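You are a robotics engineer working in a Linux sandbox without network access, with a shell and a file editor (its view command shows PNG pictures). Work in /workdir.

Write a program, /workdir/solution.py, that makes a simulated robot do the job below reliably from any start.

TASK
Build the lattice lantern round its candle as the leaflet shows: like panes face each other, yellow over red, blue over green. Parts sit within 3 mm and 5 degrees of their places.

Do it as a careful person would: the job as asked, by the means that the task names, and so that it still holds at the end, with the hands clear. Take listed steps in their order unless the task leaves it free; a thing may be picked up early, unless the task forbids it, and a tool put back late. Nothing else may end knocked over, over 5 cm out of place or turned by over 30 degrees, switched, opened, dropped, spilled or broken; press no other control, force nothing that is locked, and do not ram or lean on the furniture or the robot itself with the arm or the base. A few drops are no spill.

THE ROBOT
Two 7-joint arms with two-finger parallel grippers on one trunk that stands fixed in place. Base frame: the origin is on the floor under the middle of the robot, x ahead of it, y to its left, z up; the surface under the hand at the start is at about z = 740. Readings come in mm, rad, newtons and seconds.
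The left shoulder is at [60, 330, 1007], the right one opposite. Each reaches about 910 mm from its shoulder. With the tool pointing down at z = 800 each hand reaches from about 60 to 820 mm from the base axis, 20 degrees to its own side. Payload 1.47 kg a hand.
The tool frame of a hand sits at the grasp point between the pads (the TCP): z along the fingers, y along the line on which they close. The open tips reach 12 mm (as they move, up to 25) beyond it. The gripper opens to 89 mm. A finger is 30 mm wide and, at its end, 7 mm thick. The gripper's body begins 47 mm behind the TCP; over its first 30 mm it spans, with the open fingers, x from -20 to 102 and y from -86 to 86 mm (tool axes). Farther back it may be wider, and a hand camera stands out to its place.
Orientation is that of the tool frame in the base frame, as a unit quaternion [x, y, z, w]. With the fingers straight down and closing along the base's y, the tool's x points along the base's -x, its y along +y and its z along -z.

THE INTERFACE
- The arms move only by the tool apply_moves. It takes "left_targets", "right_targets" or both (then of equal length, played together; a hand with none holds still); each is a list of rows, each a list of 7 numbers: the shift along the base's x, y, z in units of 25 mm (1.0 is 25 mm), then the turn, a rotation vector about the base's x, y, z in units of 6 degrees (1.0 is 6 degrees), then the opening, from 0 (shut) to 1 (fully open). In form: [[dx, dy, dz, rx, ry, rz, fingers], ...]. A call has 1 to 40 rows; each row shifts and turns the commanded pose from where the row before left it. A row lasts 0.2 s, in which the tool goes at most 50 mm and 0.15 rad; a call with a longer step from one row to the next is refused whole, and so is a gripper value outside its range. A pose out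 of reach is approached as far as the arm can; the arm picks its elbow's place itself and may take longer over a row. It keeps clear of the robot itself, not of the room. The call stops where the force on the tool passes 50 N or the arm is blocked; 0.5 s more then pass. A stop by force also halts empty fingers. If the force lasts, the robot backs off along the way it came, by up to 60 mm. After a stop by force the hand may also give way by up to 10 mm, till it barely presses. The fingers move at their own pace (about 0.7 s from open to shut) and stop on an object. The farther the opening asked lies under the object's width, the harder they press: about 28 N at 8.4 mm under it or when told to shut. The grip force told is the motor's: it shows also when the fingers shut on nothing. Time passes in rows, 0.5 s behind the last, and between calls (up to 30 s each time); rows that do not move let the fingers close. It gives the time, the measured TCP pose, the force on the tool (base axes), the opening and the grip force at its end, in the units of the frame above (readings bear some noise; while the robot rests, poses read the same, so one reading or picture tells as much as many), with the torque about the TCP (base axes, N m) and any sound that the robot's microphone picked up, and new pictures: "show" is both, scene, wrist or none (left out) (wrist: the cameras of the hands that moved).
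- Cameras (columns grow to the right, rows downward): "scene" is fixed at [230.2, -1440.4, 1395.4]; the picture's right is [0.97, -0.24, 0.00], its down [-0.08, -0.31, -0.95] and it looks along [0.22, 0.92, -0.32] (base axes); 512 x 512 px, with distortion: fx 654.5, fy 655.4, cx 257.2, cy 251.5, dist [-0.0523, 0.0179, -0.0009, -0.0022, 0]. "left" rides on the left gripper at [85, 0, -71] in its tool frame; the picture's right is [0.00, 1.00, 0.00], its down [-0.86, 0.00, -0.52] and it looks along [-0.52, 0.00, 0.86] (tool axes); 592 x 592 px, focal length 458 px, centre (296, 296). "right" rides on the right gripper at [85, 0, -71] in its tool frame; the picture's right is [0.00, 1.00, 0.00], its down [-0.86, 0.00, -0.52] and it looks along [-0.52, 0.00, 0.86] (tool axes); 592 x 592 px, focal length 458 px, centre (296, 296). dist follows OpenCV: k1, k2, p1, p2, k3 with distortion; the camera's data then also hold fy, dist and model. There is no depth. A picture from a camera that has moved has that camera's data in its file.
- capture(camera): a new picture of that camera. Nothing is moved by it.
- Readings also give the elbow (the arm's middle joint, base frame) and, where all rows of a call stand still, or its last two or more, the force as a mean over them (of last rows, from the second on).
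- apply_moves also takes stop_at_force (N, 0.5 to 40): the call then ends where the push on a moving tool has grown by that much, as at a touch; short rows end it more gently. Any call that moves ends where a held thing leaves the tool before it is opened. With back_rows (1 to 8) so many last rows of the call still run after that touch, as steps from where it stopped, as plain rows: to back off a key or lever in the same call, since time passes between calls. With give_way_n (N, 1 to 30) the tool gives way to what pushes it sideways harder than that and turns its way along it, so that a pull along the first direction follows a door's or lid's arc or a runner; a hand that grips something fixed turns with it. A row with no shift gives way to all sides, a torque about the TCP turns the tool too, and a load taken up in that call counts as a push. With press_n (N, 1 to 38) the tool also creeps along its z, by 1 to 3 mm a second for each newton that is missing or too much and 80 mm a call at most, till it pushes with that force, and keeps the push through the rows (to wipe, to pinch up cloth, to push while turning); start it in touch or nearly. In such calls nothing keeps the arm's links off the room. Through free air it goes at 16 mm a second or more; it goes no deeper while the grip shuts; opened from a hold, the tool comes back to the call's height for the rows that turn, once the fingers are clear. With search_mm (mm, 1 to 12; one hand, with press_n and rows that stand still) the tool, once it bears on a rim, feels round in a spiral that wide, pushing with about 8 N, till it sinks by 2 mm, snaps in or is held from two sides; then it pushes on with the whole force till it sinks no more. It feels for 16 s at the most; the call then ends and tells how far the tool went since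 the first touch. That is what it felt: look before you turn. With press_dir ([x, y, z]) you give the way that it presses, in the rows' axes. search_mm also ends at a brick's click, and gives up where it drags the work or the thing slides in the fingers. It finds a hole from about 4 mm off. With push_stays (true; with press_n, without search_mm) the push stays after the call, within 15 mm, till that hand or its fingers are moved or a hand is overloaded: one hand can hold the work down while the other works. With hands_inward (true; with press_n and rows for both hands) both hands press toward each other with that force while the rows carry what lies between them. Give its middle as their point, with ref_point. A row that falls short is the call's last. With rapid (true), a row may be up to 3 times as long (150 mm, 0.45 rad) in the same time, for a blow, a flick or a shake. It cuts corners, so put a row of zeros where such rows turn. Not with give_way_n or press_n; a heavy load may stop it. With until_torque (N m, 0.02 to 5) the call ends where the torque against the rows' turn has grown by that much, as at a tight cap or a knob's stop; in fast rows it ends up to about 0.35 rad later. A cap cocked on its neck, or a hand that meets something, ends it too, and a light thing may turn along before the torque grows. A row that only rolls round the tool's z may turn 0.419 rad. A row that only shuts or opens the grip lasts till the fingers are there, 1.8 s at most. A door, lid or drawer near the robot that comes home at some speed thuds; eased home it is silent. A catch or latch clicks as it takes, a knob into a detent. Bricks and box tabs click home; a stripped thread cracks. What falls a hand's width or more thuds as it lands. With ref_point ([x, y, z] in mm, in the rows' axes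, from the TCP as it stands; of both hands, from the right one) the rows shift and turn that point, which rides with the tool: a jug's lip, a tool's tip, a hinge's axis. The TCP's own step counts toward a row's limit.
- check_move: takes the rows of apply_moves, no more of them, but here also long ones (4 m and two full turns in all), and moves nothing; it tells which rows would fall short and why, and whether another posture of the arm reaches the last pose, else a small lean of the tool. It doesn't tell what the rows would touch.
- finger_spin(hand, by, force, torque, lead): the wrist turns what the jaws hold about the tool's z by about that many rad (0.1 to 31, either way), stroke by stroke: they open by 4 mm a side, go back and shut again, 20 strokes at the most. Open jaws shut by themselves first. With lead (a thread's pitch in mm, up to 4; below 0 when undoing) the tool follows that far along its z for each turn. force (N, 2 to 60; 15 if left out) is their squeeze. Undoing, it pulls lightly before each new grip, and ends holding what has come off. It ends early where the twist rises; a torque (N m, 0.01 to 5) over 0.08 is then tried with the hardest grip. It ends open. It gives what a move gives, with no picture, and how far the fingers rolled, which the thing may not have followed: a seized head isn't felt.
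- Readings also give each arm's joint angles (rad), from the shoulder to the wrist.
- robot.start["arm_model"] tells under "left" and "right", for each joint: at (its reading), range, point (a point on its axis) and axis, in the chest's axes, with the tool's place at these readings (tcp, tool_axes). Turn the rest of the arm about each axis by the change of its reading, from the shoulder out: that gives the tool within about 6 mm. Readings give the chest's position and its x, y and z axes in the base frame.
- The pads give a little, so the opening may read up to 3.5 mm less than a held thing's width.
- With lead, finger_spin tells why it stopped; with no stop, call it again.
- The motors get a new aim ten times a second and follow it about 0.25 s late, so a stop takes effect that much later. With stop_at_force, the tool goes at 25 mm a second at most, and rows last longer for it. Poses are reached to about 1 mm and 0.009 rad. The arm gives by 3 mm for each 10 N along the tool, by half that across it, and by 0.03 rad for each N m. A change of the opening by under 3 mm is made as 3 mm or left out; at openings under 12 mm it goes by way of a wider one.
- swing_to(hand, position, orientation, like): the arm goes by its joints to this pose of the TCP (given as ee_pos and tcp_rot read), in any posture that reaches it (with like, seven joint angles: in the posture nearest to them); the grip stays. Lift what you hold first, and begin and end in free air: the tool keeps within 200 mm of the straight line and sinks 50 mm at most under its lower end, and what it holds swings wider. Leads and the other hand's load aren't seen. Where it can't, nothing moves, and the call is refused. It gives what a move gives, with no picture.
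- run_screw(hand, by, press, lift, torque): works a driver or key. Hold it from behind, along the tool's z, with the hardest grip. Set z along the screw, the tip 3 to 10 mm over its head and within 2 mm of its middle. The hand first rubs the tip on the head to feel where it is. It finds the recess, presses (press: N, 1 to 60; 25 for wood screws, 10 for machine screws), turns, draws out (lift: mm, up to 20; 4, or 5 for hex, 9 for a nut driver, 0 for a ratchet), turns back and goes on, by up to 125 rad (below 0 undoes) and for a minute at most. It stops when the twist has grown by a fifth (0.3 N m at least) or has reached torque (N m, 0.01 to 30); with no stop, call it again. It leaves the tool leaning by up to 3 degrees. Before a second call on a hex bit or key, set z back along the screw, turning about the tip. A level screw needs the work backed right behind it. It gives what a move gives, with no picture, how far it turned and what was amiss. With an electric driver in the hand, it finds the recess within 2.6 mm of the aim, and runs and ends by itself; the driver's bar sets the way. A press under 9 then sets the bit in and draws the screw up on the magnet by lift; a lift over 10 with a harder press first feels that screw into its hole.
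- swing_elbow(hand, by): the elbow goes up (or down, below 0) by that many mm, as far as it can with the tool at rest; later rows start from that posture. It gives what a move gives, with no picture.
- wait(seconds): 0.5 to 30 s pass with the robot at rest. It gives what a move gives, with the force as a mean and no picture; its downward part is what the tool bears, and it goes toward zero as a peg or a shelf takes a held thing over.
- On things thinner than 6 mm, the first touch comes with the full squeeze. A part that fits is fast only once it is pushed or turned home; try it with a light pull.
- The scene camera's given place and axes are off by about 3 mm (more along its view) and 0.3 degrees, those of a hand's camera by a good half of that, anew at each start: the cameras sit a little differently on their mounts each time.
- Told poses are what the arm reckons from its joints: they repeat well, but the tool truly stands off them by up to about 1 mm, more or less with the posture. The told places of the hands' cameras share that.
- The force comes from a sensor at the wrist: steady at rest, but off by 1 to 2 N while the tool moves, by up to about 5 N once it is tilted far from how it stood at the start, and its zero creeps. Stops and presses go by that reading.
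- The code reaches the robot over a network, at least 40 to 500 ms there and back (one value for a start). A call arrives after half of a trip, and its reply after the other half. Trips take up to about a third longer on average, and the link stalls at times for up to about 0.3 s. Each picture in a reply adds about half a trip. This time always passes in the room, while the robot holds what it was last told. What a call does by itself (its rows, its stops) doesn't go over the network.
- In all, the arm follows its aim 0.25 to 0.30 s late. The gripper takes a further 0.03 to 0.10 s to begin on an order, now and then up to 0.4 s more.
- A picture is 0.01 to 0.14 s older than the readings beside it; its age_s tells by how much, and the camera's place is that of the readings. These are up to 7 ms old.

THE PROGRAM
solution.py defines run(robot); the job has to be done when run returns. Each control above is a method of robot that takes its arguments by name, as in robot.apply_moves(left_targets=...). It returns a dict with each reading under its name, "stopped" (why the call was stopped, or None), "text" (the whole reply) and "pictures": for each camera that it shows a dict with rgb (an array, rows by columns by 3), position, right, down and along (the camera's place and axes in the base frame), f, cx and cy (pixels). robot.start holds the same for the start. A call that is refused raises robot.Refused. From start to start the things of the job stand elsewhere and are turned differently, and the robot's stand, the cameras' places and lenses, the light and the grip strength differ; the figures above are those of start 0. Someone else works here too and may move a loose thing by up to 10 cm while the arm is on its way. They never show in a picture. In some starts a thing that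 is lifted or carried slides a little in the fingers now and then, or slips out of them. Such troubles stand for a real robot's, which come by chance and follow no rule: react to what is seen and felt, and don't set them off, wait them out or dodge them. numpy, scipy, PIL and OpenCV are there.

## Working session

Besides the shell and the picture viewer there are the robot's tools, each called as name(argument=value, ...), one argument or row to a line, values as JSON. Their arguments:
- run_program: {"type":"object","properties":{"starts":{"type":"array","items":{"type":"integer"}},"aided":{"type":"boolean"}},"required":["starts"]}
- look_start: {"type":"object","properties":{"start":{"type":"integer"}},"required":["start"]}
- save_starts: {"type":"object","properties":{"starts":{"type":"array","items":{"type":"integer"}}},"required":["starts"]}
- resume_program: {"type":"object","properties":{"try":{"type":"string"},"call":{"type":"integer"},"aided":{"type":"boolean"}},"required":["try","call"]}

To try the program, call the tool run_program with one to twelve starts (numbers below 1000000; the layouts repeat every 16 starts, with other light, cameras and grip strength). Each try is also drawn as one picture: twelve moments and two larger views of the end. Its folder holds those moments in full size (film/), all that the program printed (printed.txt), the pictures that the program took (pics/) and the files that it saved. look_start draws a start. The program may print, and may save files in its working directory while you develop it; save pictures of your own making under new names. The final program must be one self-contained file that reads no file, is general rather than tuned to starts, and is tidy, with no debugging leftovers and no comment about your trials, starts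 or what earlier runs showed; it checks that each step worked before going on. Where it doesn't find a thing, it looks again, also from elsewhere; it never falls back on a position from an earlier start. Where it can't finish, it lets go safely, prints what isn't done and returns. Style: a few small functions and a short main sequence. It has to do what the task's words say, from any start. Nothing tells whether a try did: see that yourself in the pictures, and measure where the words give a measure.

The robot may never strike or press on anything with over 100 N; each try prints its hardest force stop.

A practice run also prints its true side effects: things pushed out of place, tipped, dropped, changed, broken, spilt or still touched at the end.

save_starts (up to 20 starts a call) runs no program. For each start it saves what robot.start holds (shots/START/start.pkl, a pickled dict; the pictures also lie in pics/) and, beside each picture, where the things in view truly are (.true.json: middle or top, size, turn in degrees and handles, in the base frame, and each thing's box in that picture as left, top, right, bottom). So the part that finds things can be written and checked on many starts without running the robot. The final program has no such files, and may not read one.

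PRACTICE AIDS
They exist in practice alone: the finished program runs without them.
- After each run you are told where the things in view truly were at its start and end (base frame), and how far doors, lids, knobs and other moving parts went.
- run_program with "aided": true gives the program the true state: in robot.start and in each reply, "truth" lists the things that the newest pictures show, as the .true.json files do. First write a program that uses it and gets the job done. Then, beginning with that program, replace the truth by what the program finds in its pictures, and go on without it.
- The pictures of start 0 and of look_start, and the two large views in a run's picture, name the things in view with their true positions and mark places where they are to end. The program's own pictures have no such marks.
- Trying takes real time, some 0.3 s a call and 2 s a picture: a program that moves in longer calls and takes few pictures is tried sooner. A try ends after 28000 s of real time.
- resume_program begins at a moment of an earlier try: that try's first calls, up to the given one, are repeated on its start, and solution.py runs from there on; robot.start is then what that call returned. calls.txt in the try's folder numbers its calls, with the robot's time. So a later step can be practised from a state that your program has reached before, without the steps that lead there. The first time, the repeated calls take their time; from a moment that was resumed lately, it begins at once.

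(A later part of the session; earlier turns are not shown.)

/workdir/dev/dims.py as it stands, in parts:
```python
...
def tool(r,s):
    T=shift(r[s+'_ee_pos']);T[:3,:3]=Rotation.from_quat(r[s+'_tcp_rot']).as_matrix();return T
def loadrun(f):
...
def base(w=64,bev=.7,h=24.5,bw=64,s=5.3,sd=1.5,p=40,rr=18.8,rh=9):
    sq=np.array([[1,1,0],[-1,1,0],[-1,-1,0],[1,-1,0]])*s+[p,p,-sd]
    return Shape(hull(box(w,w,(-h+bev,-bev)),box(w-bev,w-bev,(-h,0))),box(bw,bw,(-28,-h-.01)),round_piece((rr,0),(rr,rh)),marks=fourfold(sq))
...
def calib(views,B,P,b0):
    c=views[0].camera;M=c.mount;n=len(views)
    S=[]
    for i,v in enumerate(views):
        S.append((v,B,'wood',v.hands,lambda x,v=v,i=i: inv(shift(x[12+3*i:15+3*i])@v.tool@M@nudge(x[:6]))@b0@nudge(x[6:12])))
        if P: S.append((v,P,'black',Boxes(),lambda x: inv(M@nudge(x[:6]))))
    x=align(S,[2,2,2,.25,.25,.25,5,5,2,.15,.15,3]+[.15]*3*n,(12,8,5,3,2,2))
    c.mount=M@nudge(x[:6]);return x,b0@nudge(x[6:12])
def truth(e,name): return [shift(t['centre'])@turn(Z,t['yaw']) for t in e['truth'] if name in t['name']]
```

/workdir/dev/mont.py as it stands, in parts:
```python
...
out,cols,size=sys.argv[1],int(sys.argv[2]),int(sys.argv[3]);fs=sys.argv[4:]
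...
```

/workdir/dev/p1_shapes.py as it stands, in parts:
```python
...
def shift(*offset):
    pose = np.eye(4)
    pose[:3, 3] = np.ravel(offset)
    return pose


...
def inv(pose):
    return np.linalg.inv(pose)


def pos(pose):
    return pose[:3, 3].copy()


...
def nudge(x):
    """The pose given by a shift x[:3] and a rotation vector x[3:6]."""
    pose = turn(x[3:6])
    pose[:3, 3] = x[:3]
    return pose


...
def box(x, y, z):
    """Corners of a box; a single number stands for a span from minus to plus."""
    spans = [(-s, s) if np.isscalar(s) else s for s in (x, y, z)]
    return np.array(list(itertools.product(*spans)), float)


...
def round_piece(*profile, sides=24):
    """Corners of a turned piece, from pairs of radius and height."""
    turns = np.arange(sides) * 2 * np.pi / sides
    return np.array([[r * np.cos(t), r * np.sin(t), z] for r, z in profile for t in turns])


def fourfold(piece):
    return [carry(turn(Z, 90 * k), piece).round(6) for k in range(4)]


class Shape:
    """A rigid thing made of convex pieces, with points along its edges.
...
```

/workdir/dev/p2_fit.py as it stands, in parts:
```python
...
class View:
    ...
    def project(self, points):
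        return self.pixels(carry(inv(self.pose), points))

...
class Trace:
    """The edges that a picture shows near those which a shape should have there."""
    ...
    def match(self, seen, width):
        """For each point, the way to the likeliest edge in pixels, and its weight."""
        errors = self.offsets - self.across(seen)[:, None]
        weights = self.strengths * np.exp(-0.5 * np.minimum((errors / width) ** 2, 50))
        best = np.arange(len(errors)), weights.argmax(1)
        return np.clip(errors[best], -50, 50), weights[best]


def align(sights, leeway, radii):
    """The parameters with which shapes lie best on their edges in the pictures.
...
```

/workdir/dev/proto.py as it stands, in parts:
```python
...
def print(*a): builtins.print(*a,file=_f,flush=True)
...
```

```bash
cd /workdir; cat dev/p2_fit.py; cat dev/dims.py
```

```text
# ------------------------------------------------------------------ pictures

def ramp(values, low, high):
    return np.clip((values - low) / (high - low), 0, 1)


def tints(rgb):
    """Red and blue against green, and the brightness, all as logarithms."""
    red, green, blue = cv2.split(np.log(cv2.GaussianBlur(np.float32(rgb), (0, 0), 0.7) + 8))
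    return np.dstack([red - green, blue - green, green])


# How much a pixel looks like each material, from its tints less those of the table.
COLOURS = {
    "wood": lambda r, b, v: ramp(r + b / 2, 0.06, 0.14) * ramp(r, 0.0, 0.1) * ramp(r, 0.95, 0.7),
    "red": lambda r, b, v: ramp(r + b / 2, 0.45, 0.7) * ramp(r, 0.3, 0.5),
    "green": lambda r, b, v: ramp(r, -0.2, -0.35) * ramp(b, 0.25, 0.1),
    "blue": lambda r, b, v: ramp(b, 0.42, 0.6) * ramp(v, -2.0, -1.6),
    "yellow": lambda r, b, v: ramp(r + b / 2, -0.08, -0.16) * ramp(b, -0.1, -0.3) * ramp(r, -0.35, -0.2),
    "white": lambda r, b, v: ramp(b - r, 0.15, 0.28) * ramp(b, 0.6, 0.45) * ramp(r, -0.5, -0.35) * ramp(v, -0.7, -0.35),
    "black": lambda r, b, v: ramp(v, -0.6, -1.2),
    "birch": lambda r, b, v: ramp(r + b / 2, -0.01, -0.045) * ramp(r + b / 2, -0.2, -0.12),
}


class View:
    """A picture from a hand's camera, with the tool's pose and the hands in it."""

    def __init__(self, picture, camera, hands):
        self.rgb = np.asarray(picture["rgb"], np.uint8)
        self.camera = camera
        self.tool = camera_pose(picture) @ inv(camera.told_mount)
        self.focal = picture["f"]
        self.centre = np.array([picture["cx"], picture["cy"]]) - 0.5
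        self.hands = hands
        self.smooth = cv2.GaussianBlur(np.float32(self.rgb), (0, 0), 0.6)
        self.masks = {}

    @property
    def pose(self):
        return self.tool @ self.camera.mount

    def mask(self, colour):
        if colour not in self.masks:
            self.masks[colour] = np.float32(COLOURS[colour](*cv2.split(tints(self.rgb) - self.camera.table_tint)))
        return self.masks[colour]

    def pixels(self, seen):
        """Pixels of points that are given in the camera's frame."""
        return seen[..., :2] / np.maximum(seen[..., 2:], 1e-3) * self.focal + self.centre

    def project(self, points):
        return self.pixels(carry(inv(self.pose), points))

    def shows(self, points, blockers):
        pixels = self.project(points)
        shown = ((pixels > 3) & (pixels < np.array(self.rgb.shape[1::-1]) - 4)).all(1)
        shown[shown] = ~blockers.hide(points[shown], pos(self.pose), 0.3)
        return shown


def camera_pose(picture):
    pose = shift(picture["position"])
    pose[:3, :3] = Rotation.from_matrix(np.transpose([picture[k] for k in ("right", "down", "along")])).as_matrix()
    return pose


def sample(image, pixels):
    pixels = np.float32(np.clip(pixels, -1, 2000))
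    return cv2.remap(image, pixels[..., 0], pixels[..., 1], cv2.INTER_LINEAR, borderMode=cv2.BORDER_REPLICATE)


# ------------------------------------------------------------- fitting edges

class Trace:
    """The edges that a picture shows near those which a shape should have there."""

    def __init__(self, view, shape, colour, seen, blockers, radius):
        self.view = view
        self.points, self.normals, self.outline = self.visible_edges(shape, seen, blockers)
        self.origins = view.pixels(carry(seen, self.points))
        self.offsets = self.strengths = np.zeros((0, 1))
        if len(self.points):
            self.search(colour, radius)

    def visible_edges(self, shape, seen, blockers):
        eye = pos(inv(seen))
        sight = unit(eye - shape.points)
        facing = np.array([(shape.face_a * sight).sum(1), (shape.face_b * sight).sum(1)])
        contour = facing[0] * facing[1] <= 0
        keep = np.flatnonzero(contour | (shape.sharp & (facing.min(0) > 0.1)))
        keep = keep[~shape.hit(shape.points[keep], sight[keep])]
        keep = keep[self.view.shows(carry(self.view.pose @ seen, shape.points[keep]), blockers)]
        points, sight, tangents = shape.points[keep], sight[keep], shape.tangents[keep]
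        outward = unit(np.cross(sight, tangents))
        outward *= np.where((outward * (shape.face_a + shape.face_b)[keep]).sum(1) < 0, -1, 1)[:, None]
        outline = contour[keep] & ~shape.hit(points + 0.3 * outward + 200 * sight, -sight)
        here, along, beside = (self.view.pixels(carry(seen, points + way)) for way in (0, tangents, outward))
        normals = unit(along - here) @ [[0, 1], [-1, 0]]
        return points, normals * np.sign((normals * (beside - here)).sum(1))[:, None], outline

    def search(self, colour, radius):
        """Finds the steps in colour across each edge; on the outline, those that leave the material count most."""
        steps = np.arange(-radius - 3, radius + 3.1, 0.5)
        lines = self.origins[:, None] + steps[:, None] * self.normals[:, None]
        sideways = (self.normals @ [[0, 1], [-1, 0]])[:, None]
        profile = sum(sample(self.view.smooth, lines + k * sideways) for k in (-1.5, 0, 1.5)) / 3
        slope = length(np.roll(profile, -1, 1) - np.roll(profile, 1, 1))
        before, after = np.roll(slope, 1, 1), np.roll(slope, -1, 1)
        offsets = steps + 0.25 * (after - before) / np.maximum(2 * slope - before - after, 1e-6)
        strengths = slope ** 2 / (slope ** 2 + 7 ** 2) * ((slope > before) & (slope >= after))
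        mask = sample(self.view.mask(colour), lines)
        leaving = sum(np.roll(mask, k, 1) - np.roll(mask, -k, 1) for k in (2, 4, 6)) / 3
        leaving = np.maximum(leaving, 0) * slope / cv2.dilate(slope + 1e-6, np.ones((1, 13)))
        strengths *= 0.25 + 0.75 * self.outline[:, None] * leaving
        best = 6 + np.argsort(-strengths[:, 6:-6], 1)[:, :4]
        self.offsets, self.strengths = (np.take_along_axis(a, best, 1) for a in (offsets, strengths))

    def across(self, seen):
        return ((self.view.pixels(carry(seen, self.points)) - self.origins) * self.normals).sum(1)

    def match(self, seen, width):
        """For each point, the way to the likeliest edge in pixels, and its weight."""
        errors = self.offsets - self.across(seen)[:, None]
        weights = self.strengths * np.exp(-0.5 * np.minimum((errors / width) ** 2, 50))
        best = np.arange(len(errors)), weights.argmax(1)
        return np.clip(errors[best], -50, 50), weights[best]


def align(sights, leeway, radii):
    """The parameters with which shapes lie best on their edges in the pictures.

    A sight is a view, a shape, its colour, what may hide it, and a function from the
    parameters to the shape's pose in the camera's frame. Leeway tells how far each
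    parameter is likely to lie from 0.
    """
    leeway = np.asarray(leeway, float)
    x, probes = np.zeros(len(leeway)), 0.01 * np.eye(len(leeway))
    for radius in radii:
        traces = []
        for view, shape, colour, blockers, seen in sights:
            trace = Trace(view, shape, colour, seen(x), blockers, radius)
            traces.append((trace, seen, np.array([trace.across(seen(x + p)) for p in probes]) / 0.01))
        for width in radius * np.array([0.6, 0.5, 0.4, 0.3, 0.3]):
            normal, pull = np.diag(leeway ** -2), -x / leeway ** 2
            for trace, seen, slopes in traces:
                errors, weights = trace.match(seen(x), width)
                weighted = slopes * weights * np.where(trace.outline, 1, min(1, 3 / radius)) / (1 + width ** 2)
                normal, pull = normal + weighted @ slopes.T, pull + weighted @ errors
            x = x + np.linalg.solve(normal, pull)
    return x


def fit(views, shape, colour, pose, leeway, blockers, radii=(10, 6, 3, 2), frame=None):
    """Refines a pose. Leeway is given along and about the axes of frame."""
    frame = shift(pos(pose)) if frame is None else frame
    tail = inv(frame) @ pose
    sights = [(view, shape, colour, blockers + view.hands,
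               lambda x, head=inv(view.pose) @ frame: head @ nudge(x) @ tail) for view in views]
    return frame @ nudge(align(sights, leeway, radii)) @ tail


def agreement(views, shape, colour, pose, blockers):
    """How well the pictures show the shape at this pose: its edges and its colour, each from 0 to 1."""
    edges, filling = [np.zeros(4)], [np.zeros(4)]
    inside = carry(pose, shape.filling)
    for view in views:
        seen, hiding = inv(view.pose) @ pose, blockers + view.hands
        trace = Trace(view, shape, colour, seen, hiding, 3)
        edges.append(trace.match(seen, 1.0)[1][trace.outline])
        filling.append(sample(view.mask(colour), view.project(inside)[None])[0][view.shows(inside, hiding)])
    return np.sqrt(np.concatenate(edges)).mean(), np.concatenate(filling).mean()


exec(open('p1_shapes.py').read());exec(open('p2_fit.py').read())
import pickle,glob,time
np.set_printoptions(suppress=True,precision=2,linewidth=200)
def tip(o): return np.interp(o,[0,20,40,55,70,80,89],[24.6,25.2,24.1,22,18.7,15.5,12])
def hand(o):
    t=tip(o);h=o/2
    P=[box(15,(h,h+7),(t-41,t)),box(8,(h+7,h+13),(t-41,t-9)),box(15,(h+2,h+22),(t-56,t-41)),box(15,(10,max(56,h+45)),(-70,t-56))]
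    return Boxes.around(*P,*[p*[1,-1,1] for p in P])
class Cam: pass
def tool(r,s):
    T=shift(r[s+'_ee_pos']);T[:3,:3]=Rotation.from_quat(r[s+'_tcp_rot']).as_matrix();return T
def loadrun(f):
    L=pickle.load(open(f,'rb'));cams={}
    if isinstance(L[0],tuple): L=[dict(tag='x',side=s,pic=d['pictures'][s],truth=d.get('truth'),read=r) for d,r in L for s in d['pictures'] if s!='scene']
    for e in L:
        s=e['side']
        if s not in cams:
            c=cams[s]=Cam();n=f.split('start')[1].split('/')[0];st=pickle.load(open(f'../shots/{n}/start.pkl','rb'))
            c.told_mount=c.mount=inv(tool(st,s))@camera_pose(st['pictures'][s])
        v=e['view']=View(e['pic'],cams[s],None);v.opening=e['read'][s+'_opening'];v.hands=hand(v.opening).at(v.tool)
    g=np.mgrid[450:720:8,-450:450:8,745:746].reshape(3,-1).T
    for s,c in cams.items():
        t=np.vstack([sample(tints(v.rgb),v.project(g)[None])[0][v.shows(g,v.hands)] for v in [e['view'] for e in L if e['side']==s][:5]])
        c.table_tint=np.median(t[t[:,2]>np.percentile(t[:,2],90)-.5],0)
    return L,cams
def base(w=64,bev=.7,h=24.5,bw=64,s=5.3,sd=1.5,p=40,rr=18.8,rh=9):
    sq=np.array([[1,1,0],[-1,1,0],[-1,-1,0],[1,-1,0]])*s+[p,p,-sd]
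    return Shape(hull(box(w,w,(-h+bev,-bev)),box(w-bev,w-bev,(-h,0))),box(bw,bw,(-28,-h-.01)),round_piece((rr,0),(rr,rh)),marks=fourfold(sq))
def pads(o,w=15,t=6,c=2,z=0,g=0,l=41):
    P=hull(box(w,(o/2+g,o/2+t),(tip(o)+z-l,tip(o)+z-c)),box(w-c,(o/2+g,o/2+t),(0,tip(o)+z)))
    B=hull(box(8,(o/2+t,o/2+12),(tip(o)-60,tip(o)-14)),box(4,(o/2+t,o/2+12),(0,tip(o)-9)))
    return Shape(P,P*[1,-1,1],B,B*[1,-1,1])
def draw(v,items,sc=1,crop=None):
    im=cv2.resize(v.rgb,None,fx=sc,fy=sc,interpolation=cv2.INTER_CUBIC);im=(255*(im/255)**.7).astype(np.uint8)
    for shape,colour,pose,bl in items:
        seen=inv(v.pose)@pose;t=Trace(v,shape,colour,seen,bl,3);w=t.match(seen,1.)[1]
        for p,o,k in zip(t.origins,t.outline,w): cv2.circle(im,tuple(((p+.5)*sc*16-8).astype(int)),12,((0,255,0) if o else (0,255,255)) if k>.12 else (255,0,255),-1,cv2.LINE_AA,4)
    return im[...,::-1]
def calib(views,B,P,b0):
    c=views[0].camera;M=c.mount;n=len(views)
    S=[]
    for i,v in enumerate(views):
        S.append((v,B,'wood',v.hands,lambda x,v=v,i=i: inv(shift(x[12+3*i:15+3*i])@v.tool@M@nudge(x[:6]))@b0@nudge(x[6:12])))
        if P: S.append((v,P,'black',Boxes(),lambda x: inv(M@nudge(x[:6]))))
    x=align(S,[2,2,2,.25,.25,.25,5,5,2,.15,.15,3]+[.15]*3*n,(12,8,5,3,2,2))
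    c.mount=M@nudge(x[:6]);return x,b0@nudge(x[6:12])
def truth(e,name): return [shift(t['centre'])@turn(Z,t['yaw']) for t in e['truth'] if name in t['name']]
```

```bash
cd /workdir; cat dev/proto.py; cat dev/t.py; cat dev/ortho.py dev/mont.py
```

```text
import numpy as np, pickle, time, builtins
from scipy.spatial.transform import Rotation as Rot
_f=open('out.txt','w')
def print(*a): builtins.print(*a,file=_f,flush=True)
np.set_printoptions(suppress=True,precision=2,linewidth=200)
X,Y,Z=np.eye(3)
def turn(axis,deg): return Rot.from_rotvec(np.asarray(axis,float)*deg,degrees=True).as_matrix()
def rotvec(R): return Rot.from_matrix(R).as_rotvec(degrees=True)
DOWN=np.diag([-1.,1,-1])
def down(yaw,lean=(0,0,0)): return turn(lean,1)@turn(Z,yaw)@DOWN
def split(R):
    z=R[:,2];ax=np.cross(-Z,z);s=np.linalg.norm(ax)
    lean=ax/max(s,1e-9)*np.degrees(np.arctan2(s,-z[2]))
    F=turn(lean,-1)@R@DOWN
    return np.degrees(np.arctan2(F[1,0],F[0,0])),lean
class Arm:
    def __init__(s,robot,side):
        s.r=robot;s.side=side;s.sg=1 if side=='left' else -1;s.S=np.array([60,330*s.sg,1007.]);s.open=1.0;s.upd(robot.start);s.ap=s.p.copy();s.aR=s.R.copy();s.log=[]
    def upd(s,d):
        s.d=d;s.p=np.array(d[s.side+'_ee_pos']);s.R=Rot.from_quat(d[s.side+'_tcp_rot']).as_matrix();s.q=np.array(d[s.side+'_joint angles'])
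    def az(s,p,R):
        w=p-247*R[:,2]-s.S;return np.degrees(np.arctan2(w[1],w[0]))
    def call(s,rows,**k):
        d=s.r.apply_moves(**{s.side+'_targets':[list(map(float,r)) for r in rows]},**k);s.upd(d);return d
    def go(s,p,R=None,op=None,step=40,short=False,**k):
        R=s.aR if R is None else R;p=np.array(p,float)
        if op is not None: s.open=op/89
        y0,l0=split(s.aR);y1,l1=split(R)
        dy=(y1-y0+180)%360-180
        if not short:
            j7=np.degrees(s.q[6])+s.sg*(dy-s.az(p,R)+s.az(s.ap,s.aR))
            dy-=s.sg*360*round(j7/360)
        n=int(max(np.linalg.norm(p-s.ap)/step,(abs(dy)+np.linalg.norm(l1-l0))/8))+1
        rows=[];Q=s.aR
        for i in range(1,n+1):
            R2=down(y0+dy*i/n,l0+(l1-l0)*i/n)
            rows.append([*((p-s.ap)/n/25),*(rotvec(R2@Q.T)/6),s.open]);Q=R2
        for i in range(0,n,40):
            d=s.call(rows[i:i+40],**k)
            if d['stopped']: break
        s.ap=p;s.aR=R
        extra=[l for l in d['text'].split('\n') if not l.startswith(('left','right_','right j','chest','clock')) or 'hand' in l]
        if d['stopped'] or extra or np.linalg.norm(s.p-p)>3: print('   ',s.side[0],n,s.p,'e',s.p-p,'F',d[s.side+'_contact_force'],'op',d[s.side+'_opening'],[e[:150] for e in extra if 'as much as was asked' not in e])
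        if d['stopped'] or np.linalg.norm(s.p-p)>3: s.ap=s.p.copy();s.aR=s.R.copy()
        return d
    def grip(s,o): return s.go(s.ap,op=o,short=True)
    def cap(s,cam=None):
        d=s.r.capture(camera=cam or s.side);s.log.append((d,s.d));return d
def reach(A,p,R):
    w=np.array(p)-247*R[:,2]-A.S;a=w@R[:,2];return 649-np.hypot(a,np.sqrt(w@w-a*a)-76)
def psi(A,p,R): return (A.sg*(split(R)[0]-A.az(np.array(p),R)))%360
def ok(A,p,R): return reach(A,p,R)>6 and 14<psi(A,p,R)<346
def look(A,t,dist,yaw,tag,tilt=0):
    for lean in (0,8,16,24,32):
        a=np.radians(A.az(np.array(t),DOWN));R=down(yaw,lean*np.array([np.sin(a),-np.cos(a),0]))@turn(Y,-tilt)
        p=np.array(t)-R@(np.array([85,0,-71])+dist*np.array([-.4,0,.917]))
        if reach(A,p,R)>8: break
    A.go(p,R);return cap(A,tag)
LOG=[]
def cap(A,tag):
    d=A.r.capture(camera=A.side);LOG.append(dict(tag=tag,side=A.side,pic=d['pictures'][A.side],truth=d.get('truth'),read={k:v for k,v in LAST[0].items() if k not in('text','truth','pictures')}));return d
LAST=[None]
_u=Arm.upd
def upd(s,d): _u(s,d);LAST[0]=d
Arm.upd=upd
def near(d,name,p):
    c=[t for t in d['truth'] if name in t['name']]
    return min(c,key=lambda t:np.linalg.norm(np.array(t['centre'])-p)) if c else None
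def inhand(A,d,name,tag):
    t=near(d,name,A.p)
    if t: print('  ',tag,'inhand',(A.R.T@(np.array(t['centre'])-A.p)).round(1),'yaw',round((t['yaw']-split(A.R)[0]+45)%90-45,1),'tilt',t['tilt'],'op',A.d[A.side+'_opening'],A.d[A.side+'_grasp_force'])
def park(A,B):
    a=-A.sg*75;R=down(a)@turn(Y,-25)
    A.go(B+[0,0,110]-R@(np.array([85,0,-71])+380*np.array([-.5,0,.866])),R,op=89)
def move(A,O,name,c,goal,dz,op,sym):
    print(name,c)
    t=near(LAST[0],name,c);ys=[t['yaw']+k for k in range(0,360,sym)]
    p=np.array(t['centre'])+[0,0,dz]
    ys=[y for y in ys if ok(A,p+[0,0,25],down(y))]
    if not ys: print('unreachable');return
    y=min(ys,key=lambda y:abs(psi(A,p,down(y))-180))
    A.go([*A.ap[:2],max(A.ap[2],960)],op=60)
    d=look(A,p-[0,0,12],230 if 'post' not in name else 170,y,'pre '+name)
    t=near(d,name,c)
    if np.linalg.norm(np.array(t['centre'])-c)>2: print('MOVED',t);return
    A.go(p+[0,0,45],down(y),op=op);d=A.go(p,step=5,stop_at_force=10)
    t=near(d,name,c)
    if np.linalg.norm(np.array(t['centre'])-c)>2: print('MOVED late',t);A.go(p+[0,0,100]);return
    d=A.grip(0);inhand(A,d,name,'grip');print('   F',d[A.side+'_contact_force'])
    d=A.go(p+[0,0,25],step=8);inhand(A,d,name,'lift')
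    H=1020 if 'post' in name else 965
    q=np.array([*A.ap[:2],H])
    while reach(A,q,A.aR)<8:q[0]-=3
    d=A.go(q);inhand(A,d,name,'up')
    def target():
        b=near(LAST[0],'base',p);R=turn(Z,b['yaw']);return np.array([*b['centre'][:2],770])+R@goal[:3]+[0,0,dz],b['yaw']+goal[3]
    g,gy=target()
    k=min([k for k in range(0,360,sym) if ok(A,g,down(gy+k))],key=lambda k:abs(psi(A,g,down(gy+k))-180))
    q=np.array([*g[:2],H])
    while reach(A,q,A.aR)<8:q[0]-=3
    d=A.go(q,down(gy+k));inhand(A,d,name,'carry')
    hz=g[2]+25 if 'post' in name else 905+dz+(24 if 'pane' in name else 7)
    A.go([*g[:2],hz]);d=cap(A,'hover '+name);inhand(A,d,name,'hover')
    if A.d[A.side+'_opening']<1: print('LOST',near(d,name,A.p));A.go(q,op=60);return
    if 'post' not in name: cap(O,'obs '+name)
    d=A.go(g-[0,0,5],step=4,stop_at_force=10);inhand(A,d,name,'down');print('   short',(A.p-g).round(1))
    A.grip(op-6);d=A.go([*g[:2],max(hz,940)],step=20);t=near(d,name,g-[0,0,dz]);print('   end',(np.array(t['centre'])-g+[0,0,dz]).round(1),t['tilt'],t['foot_top_z'])
def run(robot):
    L=Arm(robot,'left');R=Arm(robot,'right');T=robot.start['truth'];B=np.array([*T[0]['centre'][:2],770])
    try:
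        for A,O in((R,L),(L,R)):
            s=A.sg
            O.go([380,O.sg*380,1080],down(O.sg*270))
            A.go([430,s*200,1080],down(s*270));cap(A,'survey')
            A.go([430,s*250,1080],down(s*90));cap(A,'survey')
            A.go([660,s*230,1060],down(s*90));cap(A,'survey')
            A.go([660,s*330,1060],down(s*180));cap(A,'survey')
            A.go([660,s*330,1060],down(s*270));cap(A,'survey')
            for k,dist in((30,200),(130,280),(230,200),(320,280)): look(A,B,dist,A.az(B,DOWN)+s*k,'cal')
        if max(np.linalg.norm((B-A.S)[:2]) for A in(L,R))>615:
            a=np.radians(L.az(B,DOWN));D=down(np.degrees(a)+180,6*np.array([np.sin(a),-np.cos(a),0]))
            L.go(B+[0,0,70],D,op=60);L.go(B+[0,0,4]-20*D[:,2],step=5,stop_at_force=10);L.grip(0);L.go(L.ap+[0,0,8],step=4)
            G=B.copy();G[1]=min(B[1],80)
            while max(np.linalg.norm((G-A.S)[:2]) for A in(L,R))>610:G[0]-=2
            L.go(L.ap+G-B,step=15);L.go(L.ap-[0,0,9],step=2,stop_at_force=14);L.grip(60);d=L.go(L.ap+[0,0,150]);B=G;print('base',G,near(d,'base',G))
        get=lambda n:[np.array(t['centre']) for t in T if n in t['name']]
        park(R,B)
        for c,g in zip(get('post'),[(40,40),(-40,40),(-40,-40),(40,-40)]): move(L,R,'post',c,[*g,56.5,0],57,36,90)
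        L.go(L.ap+[-30,0,50]);park(L,B)
        S=[(0,40,0),(0,-40,0),(40,0,90),(-40,0,90)]
        for n,c,g in zip(['red','red','green','green'],get('red')+get('green'),S): move(R,L,n+' pane',c,[*g[:2],24,g[2]],33,20,180)
        R.go(R.ap+[-30,0,50]);park(R,B)
        rails=[np.array(t['centre']) for t in T if 'rail' in t['name'] and t['tilt']==0 and t['centre'][2]>755 and t['centre'][0]<get('post')[0][0]-110][:2]
        for c,g in zip(rails,S): move(L,R,'rail',c,[*g[:2],55,g[2]],20,28,180)
        L.go(L.ap+[-30,0,50]);park(L,B)
        for c,g in zip(get('yellow')[:len(rails)],S): move(R,L,'yellow pane',c,[*g[:2],86,g[2]],33,20,180)
    finally:
        pickle.dump(LOG,open('log.pkl','wb'))
from dims import *
B=base();ims=[]
for f in sorted(glob.glob('../runs/010*/log.pkl'))[:5]:
    L,cams=loadrun(f)
    for s in cams:
        E=[e for e in L if e['side']==s and e['tag']=='cal'];V=[e['view'] for e in E]
        t=time.time();x,b=calib(V,B,None,truth(E[0],'base')[0]@shift(0,0,10))
        print(f[12:19],s[0],x[:6],x[6:12],np.abs(x[12:]).max().round(2),np.round(agreement(V,B,'wood',b,Boxes()),2),round(time.time()-t,1))
        ims.append(draw(V[0],[(B,'wood',b,V[0].hands),(pads(V[0].opening),'black',V[0].tool,Boxes())],1.5))
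cv2.imwrite('../pics/a.jpg',np.hstack([ims[1],ims[3]]))
import numpy as np, cv2, json
def load(f):
    j=json.load(open(f.replace('.png','.json')));j['bgr']=cv2.imread(f);j['rgb']=j['bgr'][:,:,::-1].copy()
    j['R']=np.array([j['right'],j['down'],j['along']]);j['p']=np.array(j['position']);return j
def proj(c,P):
    q=(P-c['p'])@c['R'].T;return q[...,:2]/q[...,2:]*c['f']+[c['cx']-.5,c['cy']-.5]
def ortho(f,o,u,v,w,h,sc,tick=5,gamma=.6):
    c=load(f);a,b=np.meshgrid((np.arange(int(w*sc))+.5)/sc-w/2,h/2-(np.arange(int(h*sc))+.5)/sc)
    m=proj(c,np.array(o)+a[...,None]*np.array(u)+b[...,None]*np.array(v)).astype(np.float32)
    im=cv2.remap(c['bgr'],m[...,0],m[...,1],cv2.INTER_CUBIC);im=(255*(im/255.)**gamma).astype(np.uint8)
    for t in range(-200,200,tick):
        x=int((t+w/2)*sc);y=int((h/2-t)*sc)
        cv2.putText(im,str(t),(x-6,10),0,.35,(255,0,0));cv2.putText(im,str(t),(0,y+3),0,.35,(255,0,0))
        for t2 in range(-200,200,tick): cv2.circle(im,(x,int((h/2-t2)*sc)),1,(255,255,0),-1)
    return im
def dirs(a): a=np.radians(a);return np.array([np.cos(a),np.sin(a),0]),np.array([-np.sin(a),np.cos(a),0])
import sys
from PIL import Image, ImageDraw
# usage: mont.py out cols size files...
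out,cols,size=sys.argv[1],int(sys.argv[2]),int(sys.argv[3]);fs=sys.argv[4:]
im=Image.new('RGB',(cols*size,((len(fs)-1)//cols+1)*size))
for i,f in enumerate(fs):
    a=Image.open(f).convert('RGB').resize((size,size),Image.LANCZOS);ImageDraw.Draw(a).text((3,3),f.split('/')[-1],fill=(0,255,255))
    im.paste(a,(i%cols*size,i//cols*size))
im.save(out,quality=92)
```

```bash
cd /workdir; ls runs/006_start0/pics runs/005_start0/pics | grep png | tr '\n' ' '; head -c 1500 all_truth.txt; python3 dev/mont.py pics/a.jpg 4 400 $(ls runs/006_start0/pics/*.png | grep -v scene | head -16)
```

```text
000_left.png 000_right.png 000_scene.png 003_left.png 006_left.png 008_left.png 011_left.png 013_left.png 016_left.png 020_left.png 022_left.png 000_left.png 000_right.png 000_scene.png 005_left.png 009_left.png 011_left.png 017_left.png 019_left.png 022_left.png 025_left.png 028_left.png 030_left.png 033_left.png 036_left.png 040_right.png 042_right.png 045_right.png 047_right.png 052_right.png 055_right.png 059_right.png 062_right.png 063_scene.png 2.3.5 1.16.1 4.12.0 12.3.0
--- 0 ['time_s']
   blue pane [610.0, -159.0, 774.0] [69.0, 4.0, 48.0] -87.0 0 [750.0, 798.0] 
   blue pane [695.0, -266.0, 774.0] [69.0, 4.0, 48.0] -87.0 0 [750.0, 798.0] 
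   cross rail [522.0, 339.0, 757.0] [69.0, 12.0, 14.0] -26.0 0 [750.0, 764.0] 
   cross rail [604.0, 264.0, 757.0] [69.0, 12.0, 14.0] -164.0 0 [750.0, 764.0] 
   cross rail [706.0, 185.0, 746.0] [69.0, 12.0, 14.0] -166.0 90 [740.0, 752.0] 
   green pane [615.0, -269.0, 774.0] [69.0, 4.0, 48.0] -87.0 0 [750.0, 798.0] 
   green pane [730.0, -154.0, 774.0] [69.0, 4.0, 48.0] -87.0 0 [750.0, 798.0] 
   grooved post [719.0, 405.0, 818.0] [20.0, 20.0, 137.0] -87.0 0 [750.0, 887.0] 
   grooved post [722.0, 349.0, 818.0] [20.0, 20.0, 137.0] -87.0 0 [750.0, 887.0] 
   grooved post [725.0, 293.0, 818.0] [20.0, 20.0, 137.0] -87.0 0 [750.0, 887.0] 
   grooved post [729.0, 237.0, 818.0] [20.0, 20.0, 137.0] -87.0 0 [750.0, 887.0] 
   lantern base [554.0, 32.0, 758.0] [128.0, 128.0, 37.0] 178.0 0 [740.0, 777.0] 
   red pane [655.0, -268.0, 774.0] [69.0, 4.0, 48.0] -87.0 0 [750.0, 798.0] 
   red pane [690.0, -156.0, 774.0] [69.0, 4.0, 48.0] -87.0 0 [750.0, 798.0] 
   yellow pane [650.0, -158.0, 774.0] [69.0, 4.0, 48.0] -87.0 0 [750.0, 798.0] 
   yellow pane [735.0, -264.0, 774.0] [69.0, 4.0, 48.0] -87.0 0 [750.0, 798.0] 
--- 1 ['time_s']
   blue pane [521.0, -106.0, 774.0] [69.0, 4.0, 48.0] -86.0 0 [750.0, 798.0] 
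   blue pane [608.0, -210.0, 774.0] [69.0, 4.0, 48.0] -86.0 0 [750.0, 798.0] 
   cr
```

View /workdir/pics/a.jpg

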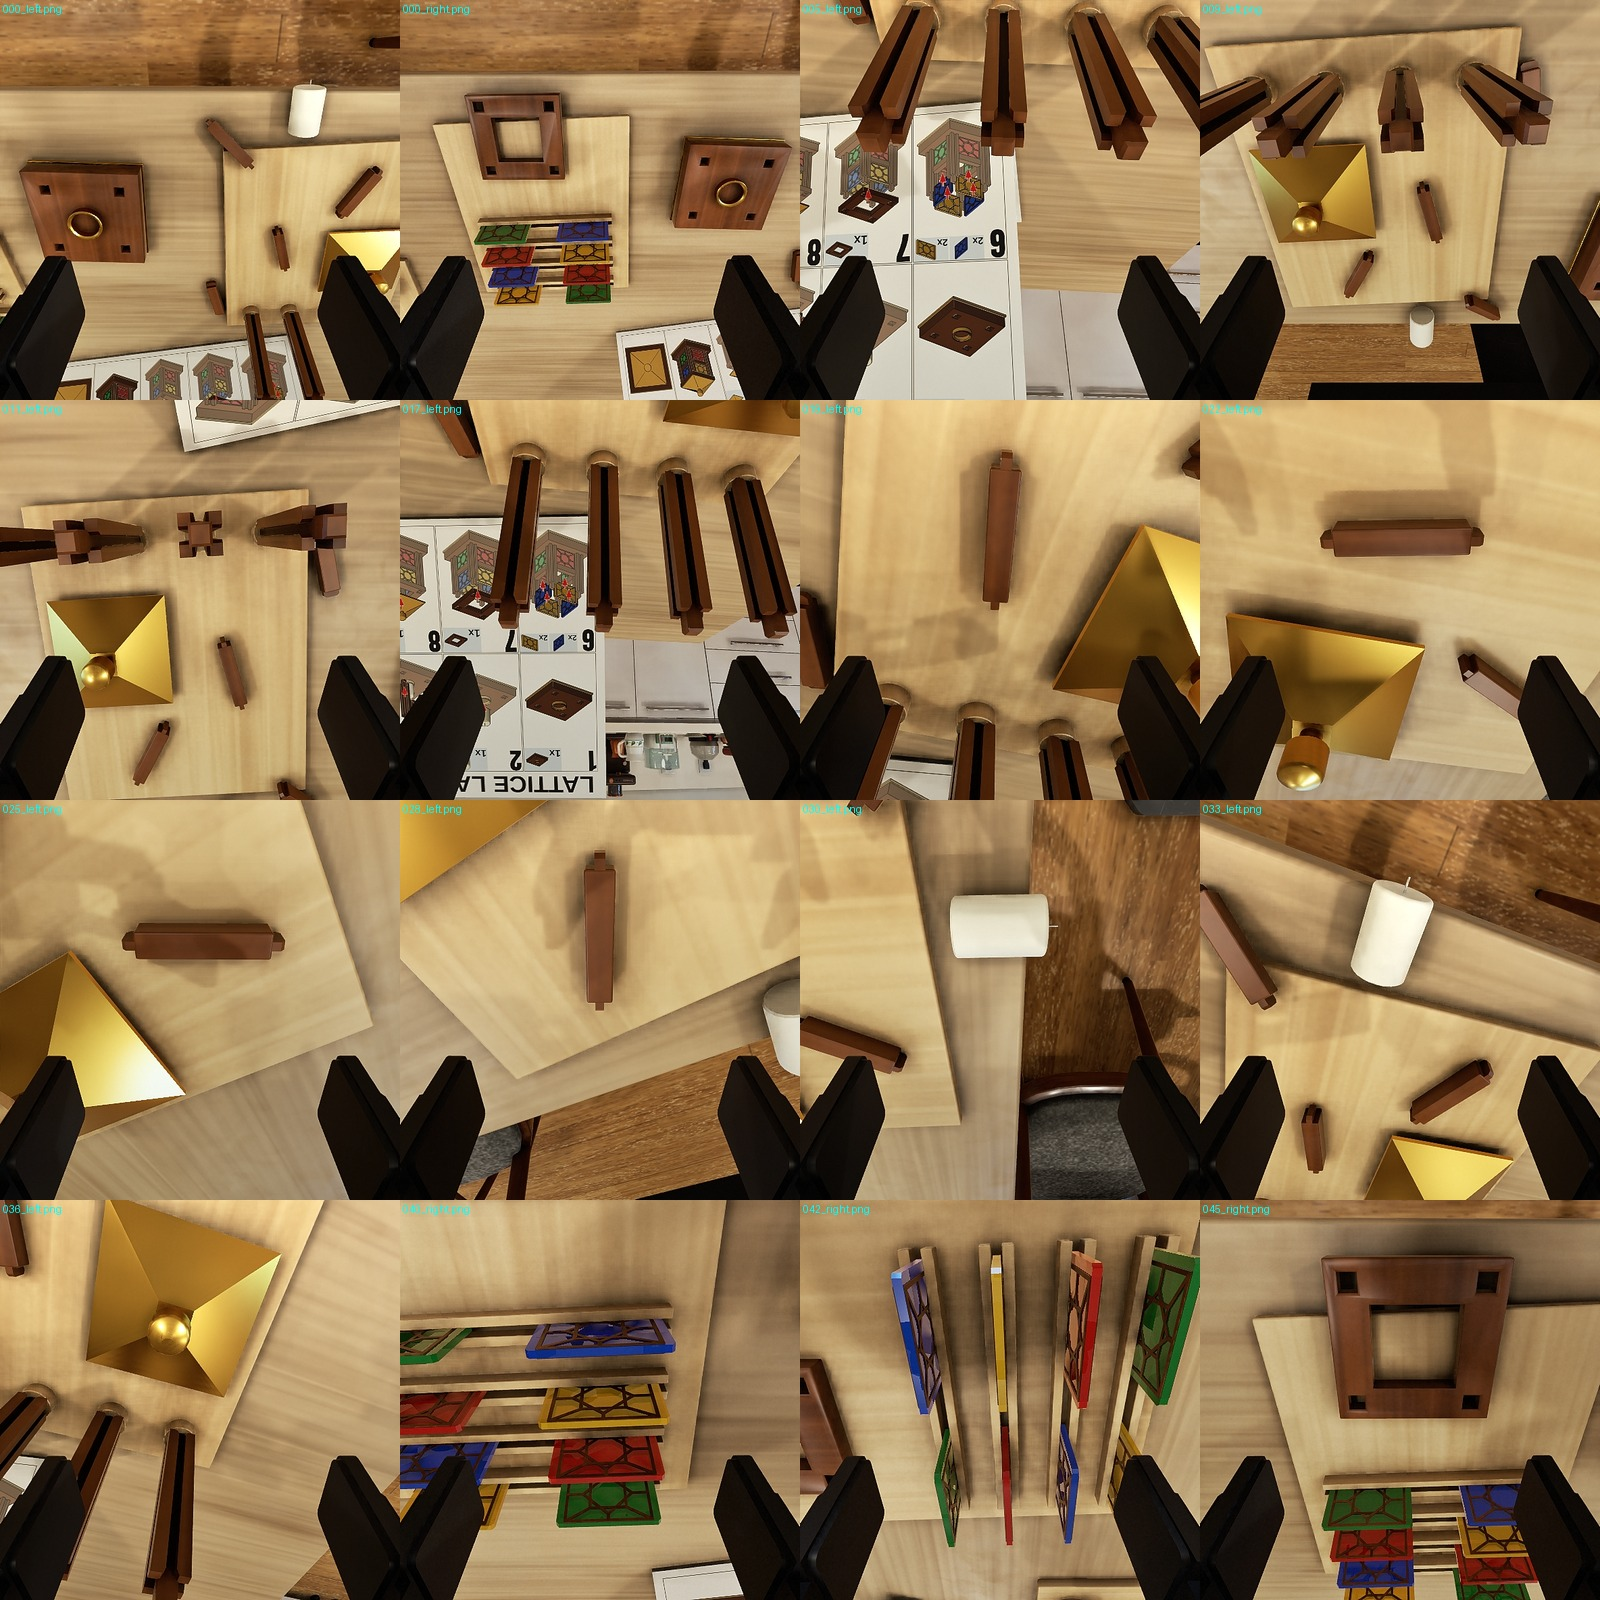

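```bash
cd /workdir/dev; cat > t.py <<'EOF'
from dims import *
import inspect
D=[]
for f in sorted(glob.glob('../runs/010*/log.pkl'))[:4]:
    L,cams=loadrun(f)
    for s in cams:
        E=[e for e in L if e['side']==s and e['tag']=='cal'];D.append(([e['view'] for e in E],truth(E[0],'base')[0]@shift(0,0,10)))
    del L
def score(kw,show=False):
    B=base(**kw);tot=[];xs=[]
    for V,b0 in D:
        V[0].camera.mount=V[0].camera.told_mount
        x,b=calib(V,B,None,b0);xs.append(x[:12])
        for v in V:
            seen=inv(v.pose)@b;tot.append(Trace(v,B,'wood',seen,v.hands,3).match(seen,.7)[1])
    if show: print(np.array(xs))
    return np.concatenate(tot).mean(),np.mean(xs,0)[8],np.std(xs,0)[8]
for w in (60,61,62,63,64):
    print(w,np.round(score(dict(w=w,sd=-.05,s=6.6)),3),np.round(score(dict(w=w,sd=-.05,s=5.3)),3))
V,b0=D[2];v=V[0];c=v.project(pos(b0)).astype(int)
im=[cv2.resize((255*(u.rgb[40:480,80:520,::-1]/255)**.7).astype(np.uint8),None,fx=1.8,fy=1.8,interpolation=cv2.INTER_CUBIC) for u in (D[2][0][0],D[4][0][2])]
cv2.imwrite('../pics/a.jpg',np.hstack(im))
EOF
python3 t.py
```

```text
60 [0.19 1.87 1.49] [0.18 1.75 1.49]
61 [0.21 0.69 0.88] [0.22 0.66 0.81]
62 [ 0.23 -0.68  0.8 ] [ 0.24 -0.67  0.79]
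63 [ 0.22 -2.15  1.08] [ 0.22 -2.07  1.05]
64 [ 0.22 -3.72  0.84] [ 0.23 -3.84  0.84]
```

View /workdir/pics/a.jpg

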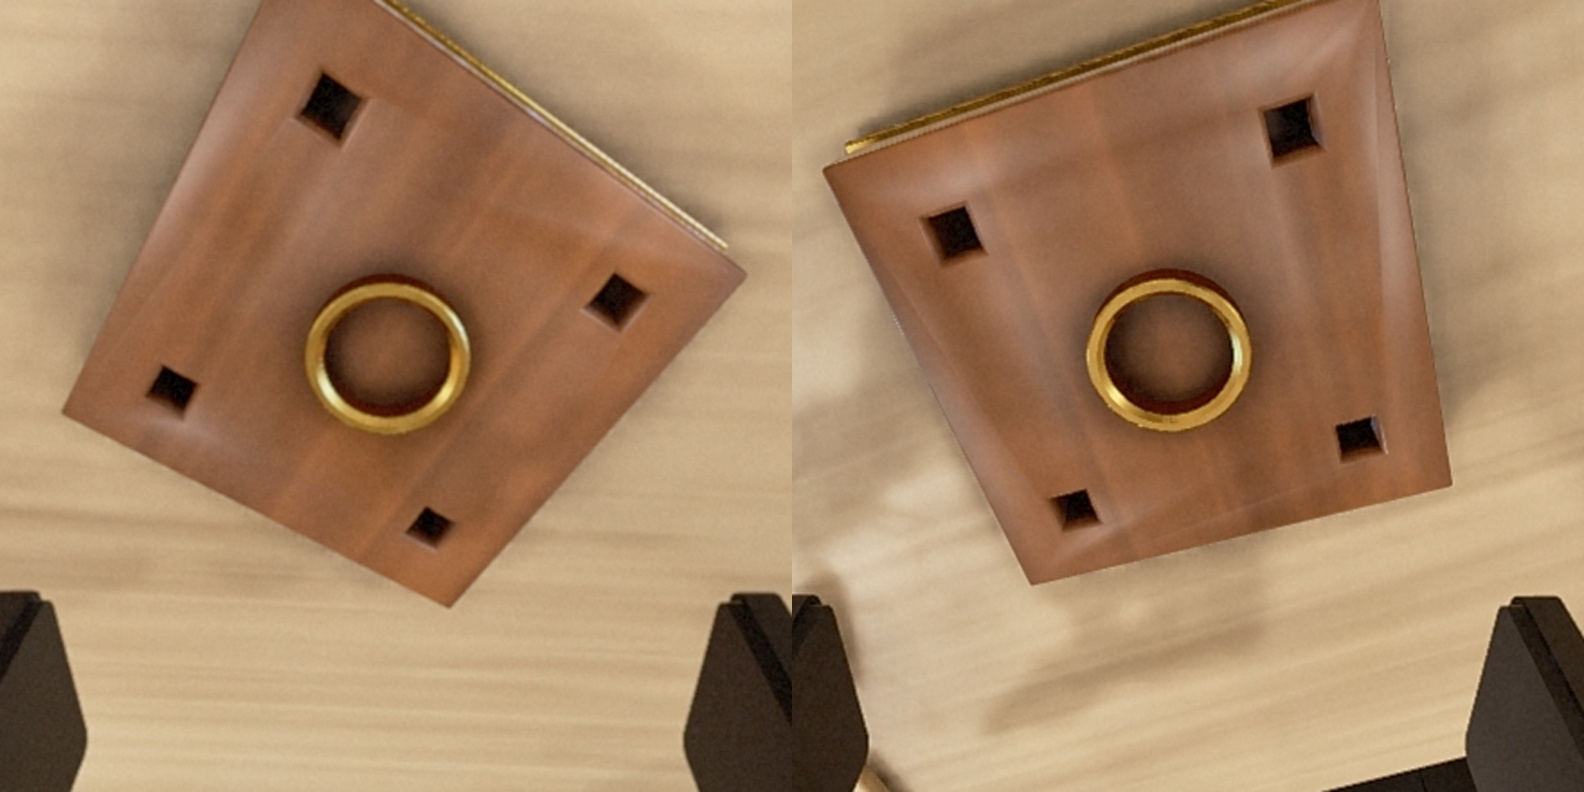

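```bash
cd /workdir/dev; cat > t.py <<'EOF'
from dims import *
D=[]
for f in sorted(glob.glob('../runs/010*/log.pkl')):
    L,cams=loadrun(f)
    for s in cams:
        E=[e for e in L if e['side']==s and e['tag']=='cal'];D.append(([e['view'] for e in E],truth(E[0],'base')[0]@shift(0,0,10)))
    del L
def sc(s): return np.diag([1+s,1+s,1,1])
sq=lambda s:np.array([[1,1,0],[-1,1,0],[-1,-1,0],[1,-1,0]])*s+[40,40,0]
tiny=box(2,2,(-30,-26))
edge=Shape(box(62,62,(-.1,0)));ring=Shape(round_piece((18.8,8.9),(18.8,9)))
for s,zz in ((5.3,-1.5),(6.6,0)):
  sock=Shape(tiny,marks=fourfold(sq(s)+[0,0,zz]));out=[]
  for V,b0 in D:
    c=V[0].camera;c.mount=c.told_mount
    x0,b=calib(V,base(w=62,sd=-.05),None,b0);M=c.mount;S=[]
    for v in V:
        for k,(sh,w) in enumerate(((edge,62),(sock,40),(ring,18.8))):
            S.append((v,sh,'wood',v.hands,lambda x,v=v,k=k,w=w: inv(v.tool@M@nudge(x[:6]))@b@nudge(x[6:12])@shift(0,0,x[12+2*k])@sc(x[13+2*k]/w)))
    x=align(S,[2,2,.01,.25,.25,.25,5,5,.01,.1,.1,3]+[3]*6,(3,2,2,1.5))
    dz=b[2,3]-768-(c.mount[2,3]-c.told_mount[2,3])*-1
    out.append(np.r_[x[12:]+[dz,62,dz+zz,40,dz+9,18.8],x0[:6]+x[:6]])
  print(np.array(out) if s==5.3 else '');print(np.mean(out,0),np.std(out,0))
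EOF
python3 t.py; cd ..; python3 dev/mont.py pics/a.jpg 4 400 $(ls runs/005_start0/pics/*left.png | tail -8)  $(ls runs/006_start0/pics/*right.png | tail -5 | head -4)
```

```text
[[-1.49 62.44 -1.87 40.23  8.18 19.45  0.04  0.06  0.93  0.17  0.17  0.03]
 [-1.08 62.   -2.02 40.08  7.79 19.44 -0.02 -0.75 -0.56 -0.07 -0.03 -0.01]
 [-2.2  61.72 -2.43 39.98  6.38 19.57 -1.1   0.14 -1.46  0.13  0.31 -0.11]
 [-1.76 62.89 -1.83 40.39  8.38 19.41  0.64 -2.63  0.52 -0.32 -0.04  0.01]
 [-2.2  61.85 -2.75 40.05  6.66 19.5   2.61 -0.86 -2.14 -0.01 -0.15  0.05]
 [-0.64 62.36 -0.6  40.1   9.07 19.44  0.93  1.82  2.48 -0.19 -0.02 -0.03]
 [-4.85 62.35 -4.33 40.06  4.77 19.64 -0.27 -0.02 -1.83  0.03 -0.13 -0.04]
 [-3.39 61.92 -3.23 39.98  5.69 19.56  0.7  -1.61 -4.08 -0.16  0.07 -0.11]
 [-3.2  61.92 -3.77 40.06  5.77 19.47  1.03 -0.66 -2.24 -0.02 -0.25 -0.08]
 [-1.38 62.   -1.42 39.92  7.85 19.51  0.44 -2.15 -2.5   0.25 -0.09  0.  ]
 [ 3.6  61.9   2.91 40.15 12.43 19.53 -2.25  1.93  3.26  0.11  0.27 -0.27]
 [-0.45 61.78 -0.95 39.91  8.47 19.44  1.61  1.06 -0.21 -0.15 -0.14 -0.06]
 [ 2.86 61.8   2.81 39.82 12.17 19.44 -0.7   0.15  0.69  0.01  0.09  0.08]
 [ 2.71 61.58  1.47 40.08 11.61 19.27  1.19  0.95  1.07  0.11 -0.11  0.06]
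 [ 4.68 61.79  4.69 39.86 14.02 19.46  0.97  0.41  1.54 -0.01 -0.1   0.02]
 [-1.37 62.29 -1.5  40.13  8.11 19.47 -1.65 -0.06 -0.05  0.04  0.05  0.02]]
[-0.64 62.04 -0.93 40.05  8.58 19.47  0.26 -0.14 -0.29 -0.01 -0.01 -0.03] [2.62 0.33 2.5  0.14 2.59 0.08 1.21 1.25 1.92 0.14 0.15 0.08]

[-0.76 62.07  1.15 39.97  8.49 19.47  0.29 -0.18 -0.29 -0.   -0.01 -0.03] [2.64 0.34 2.7  0.39 2.6  0.08 1.23 1.23 1.92 0.14 0.16 0.08]
```

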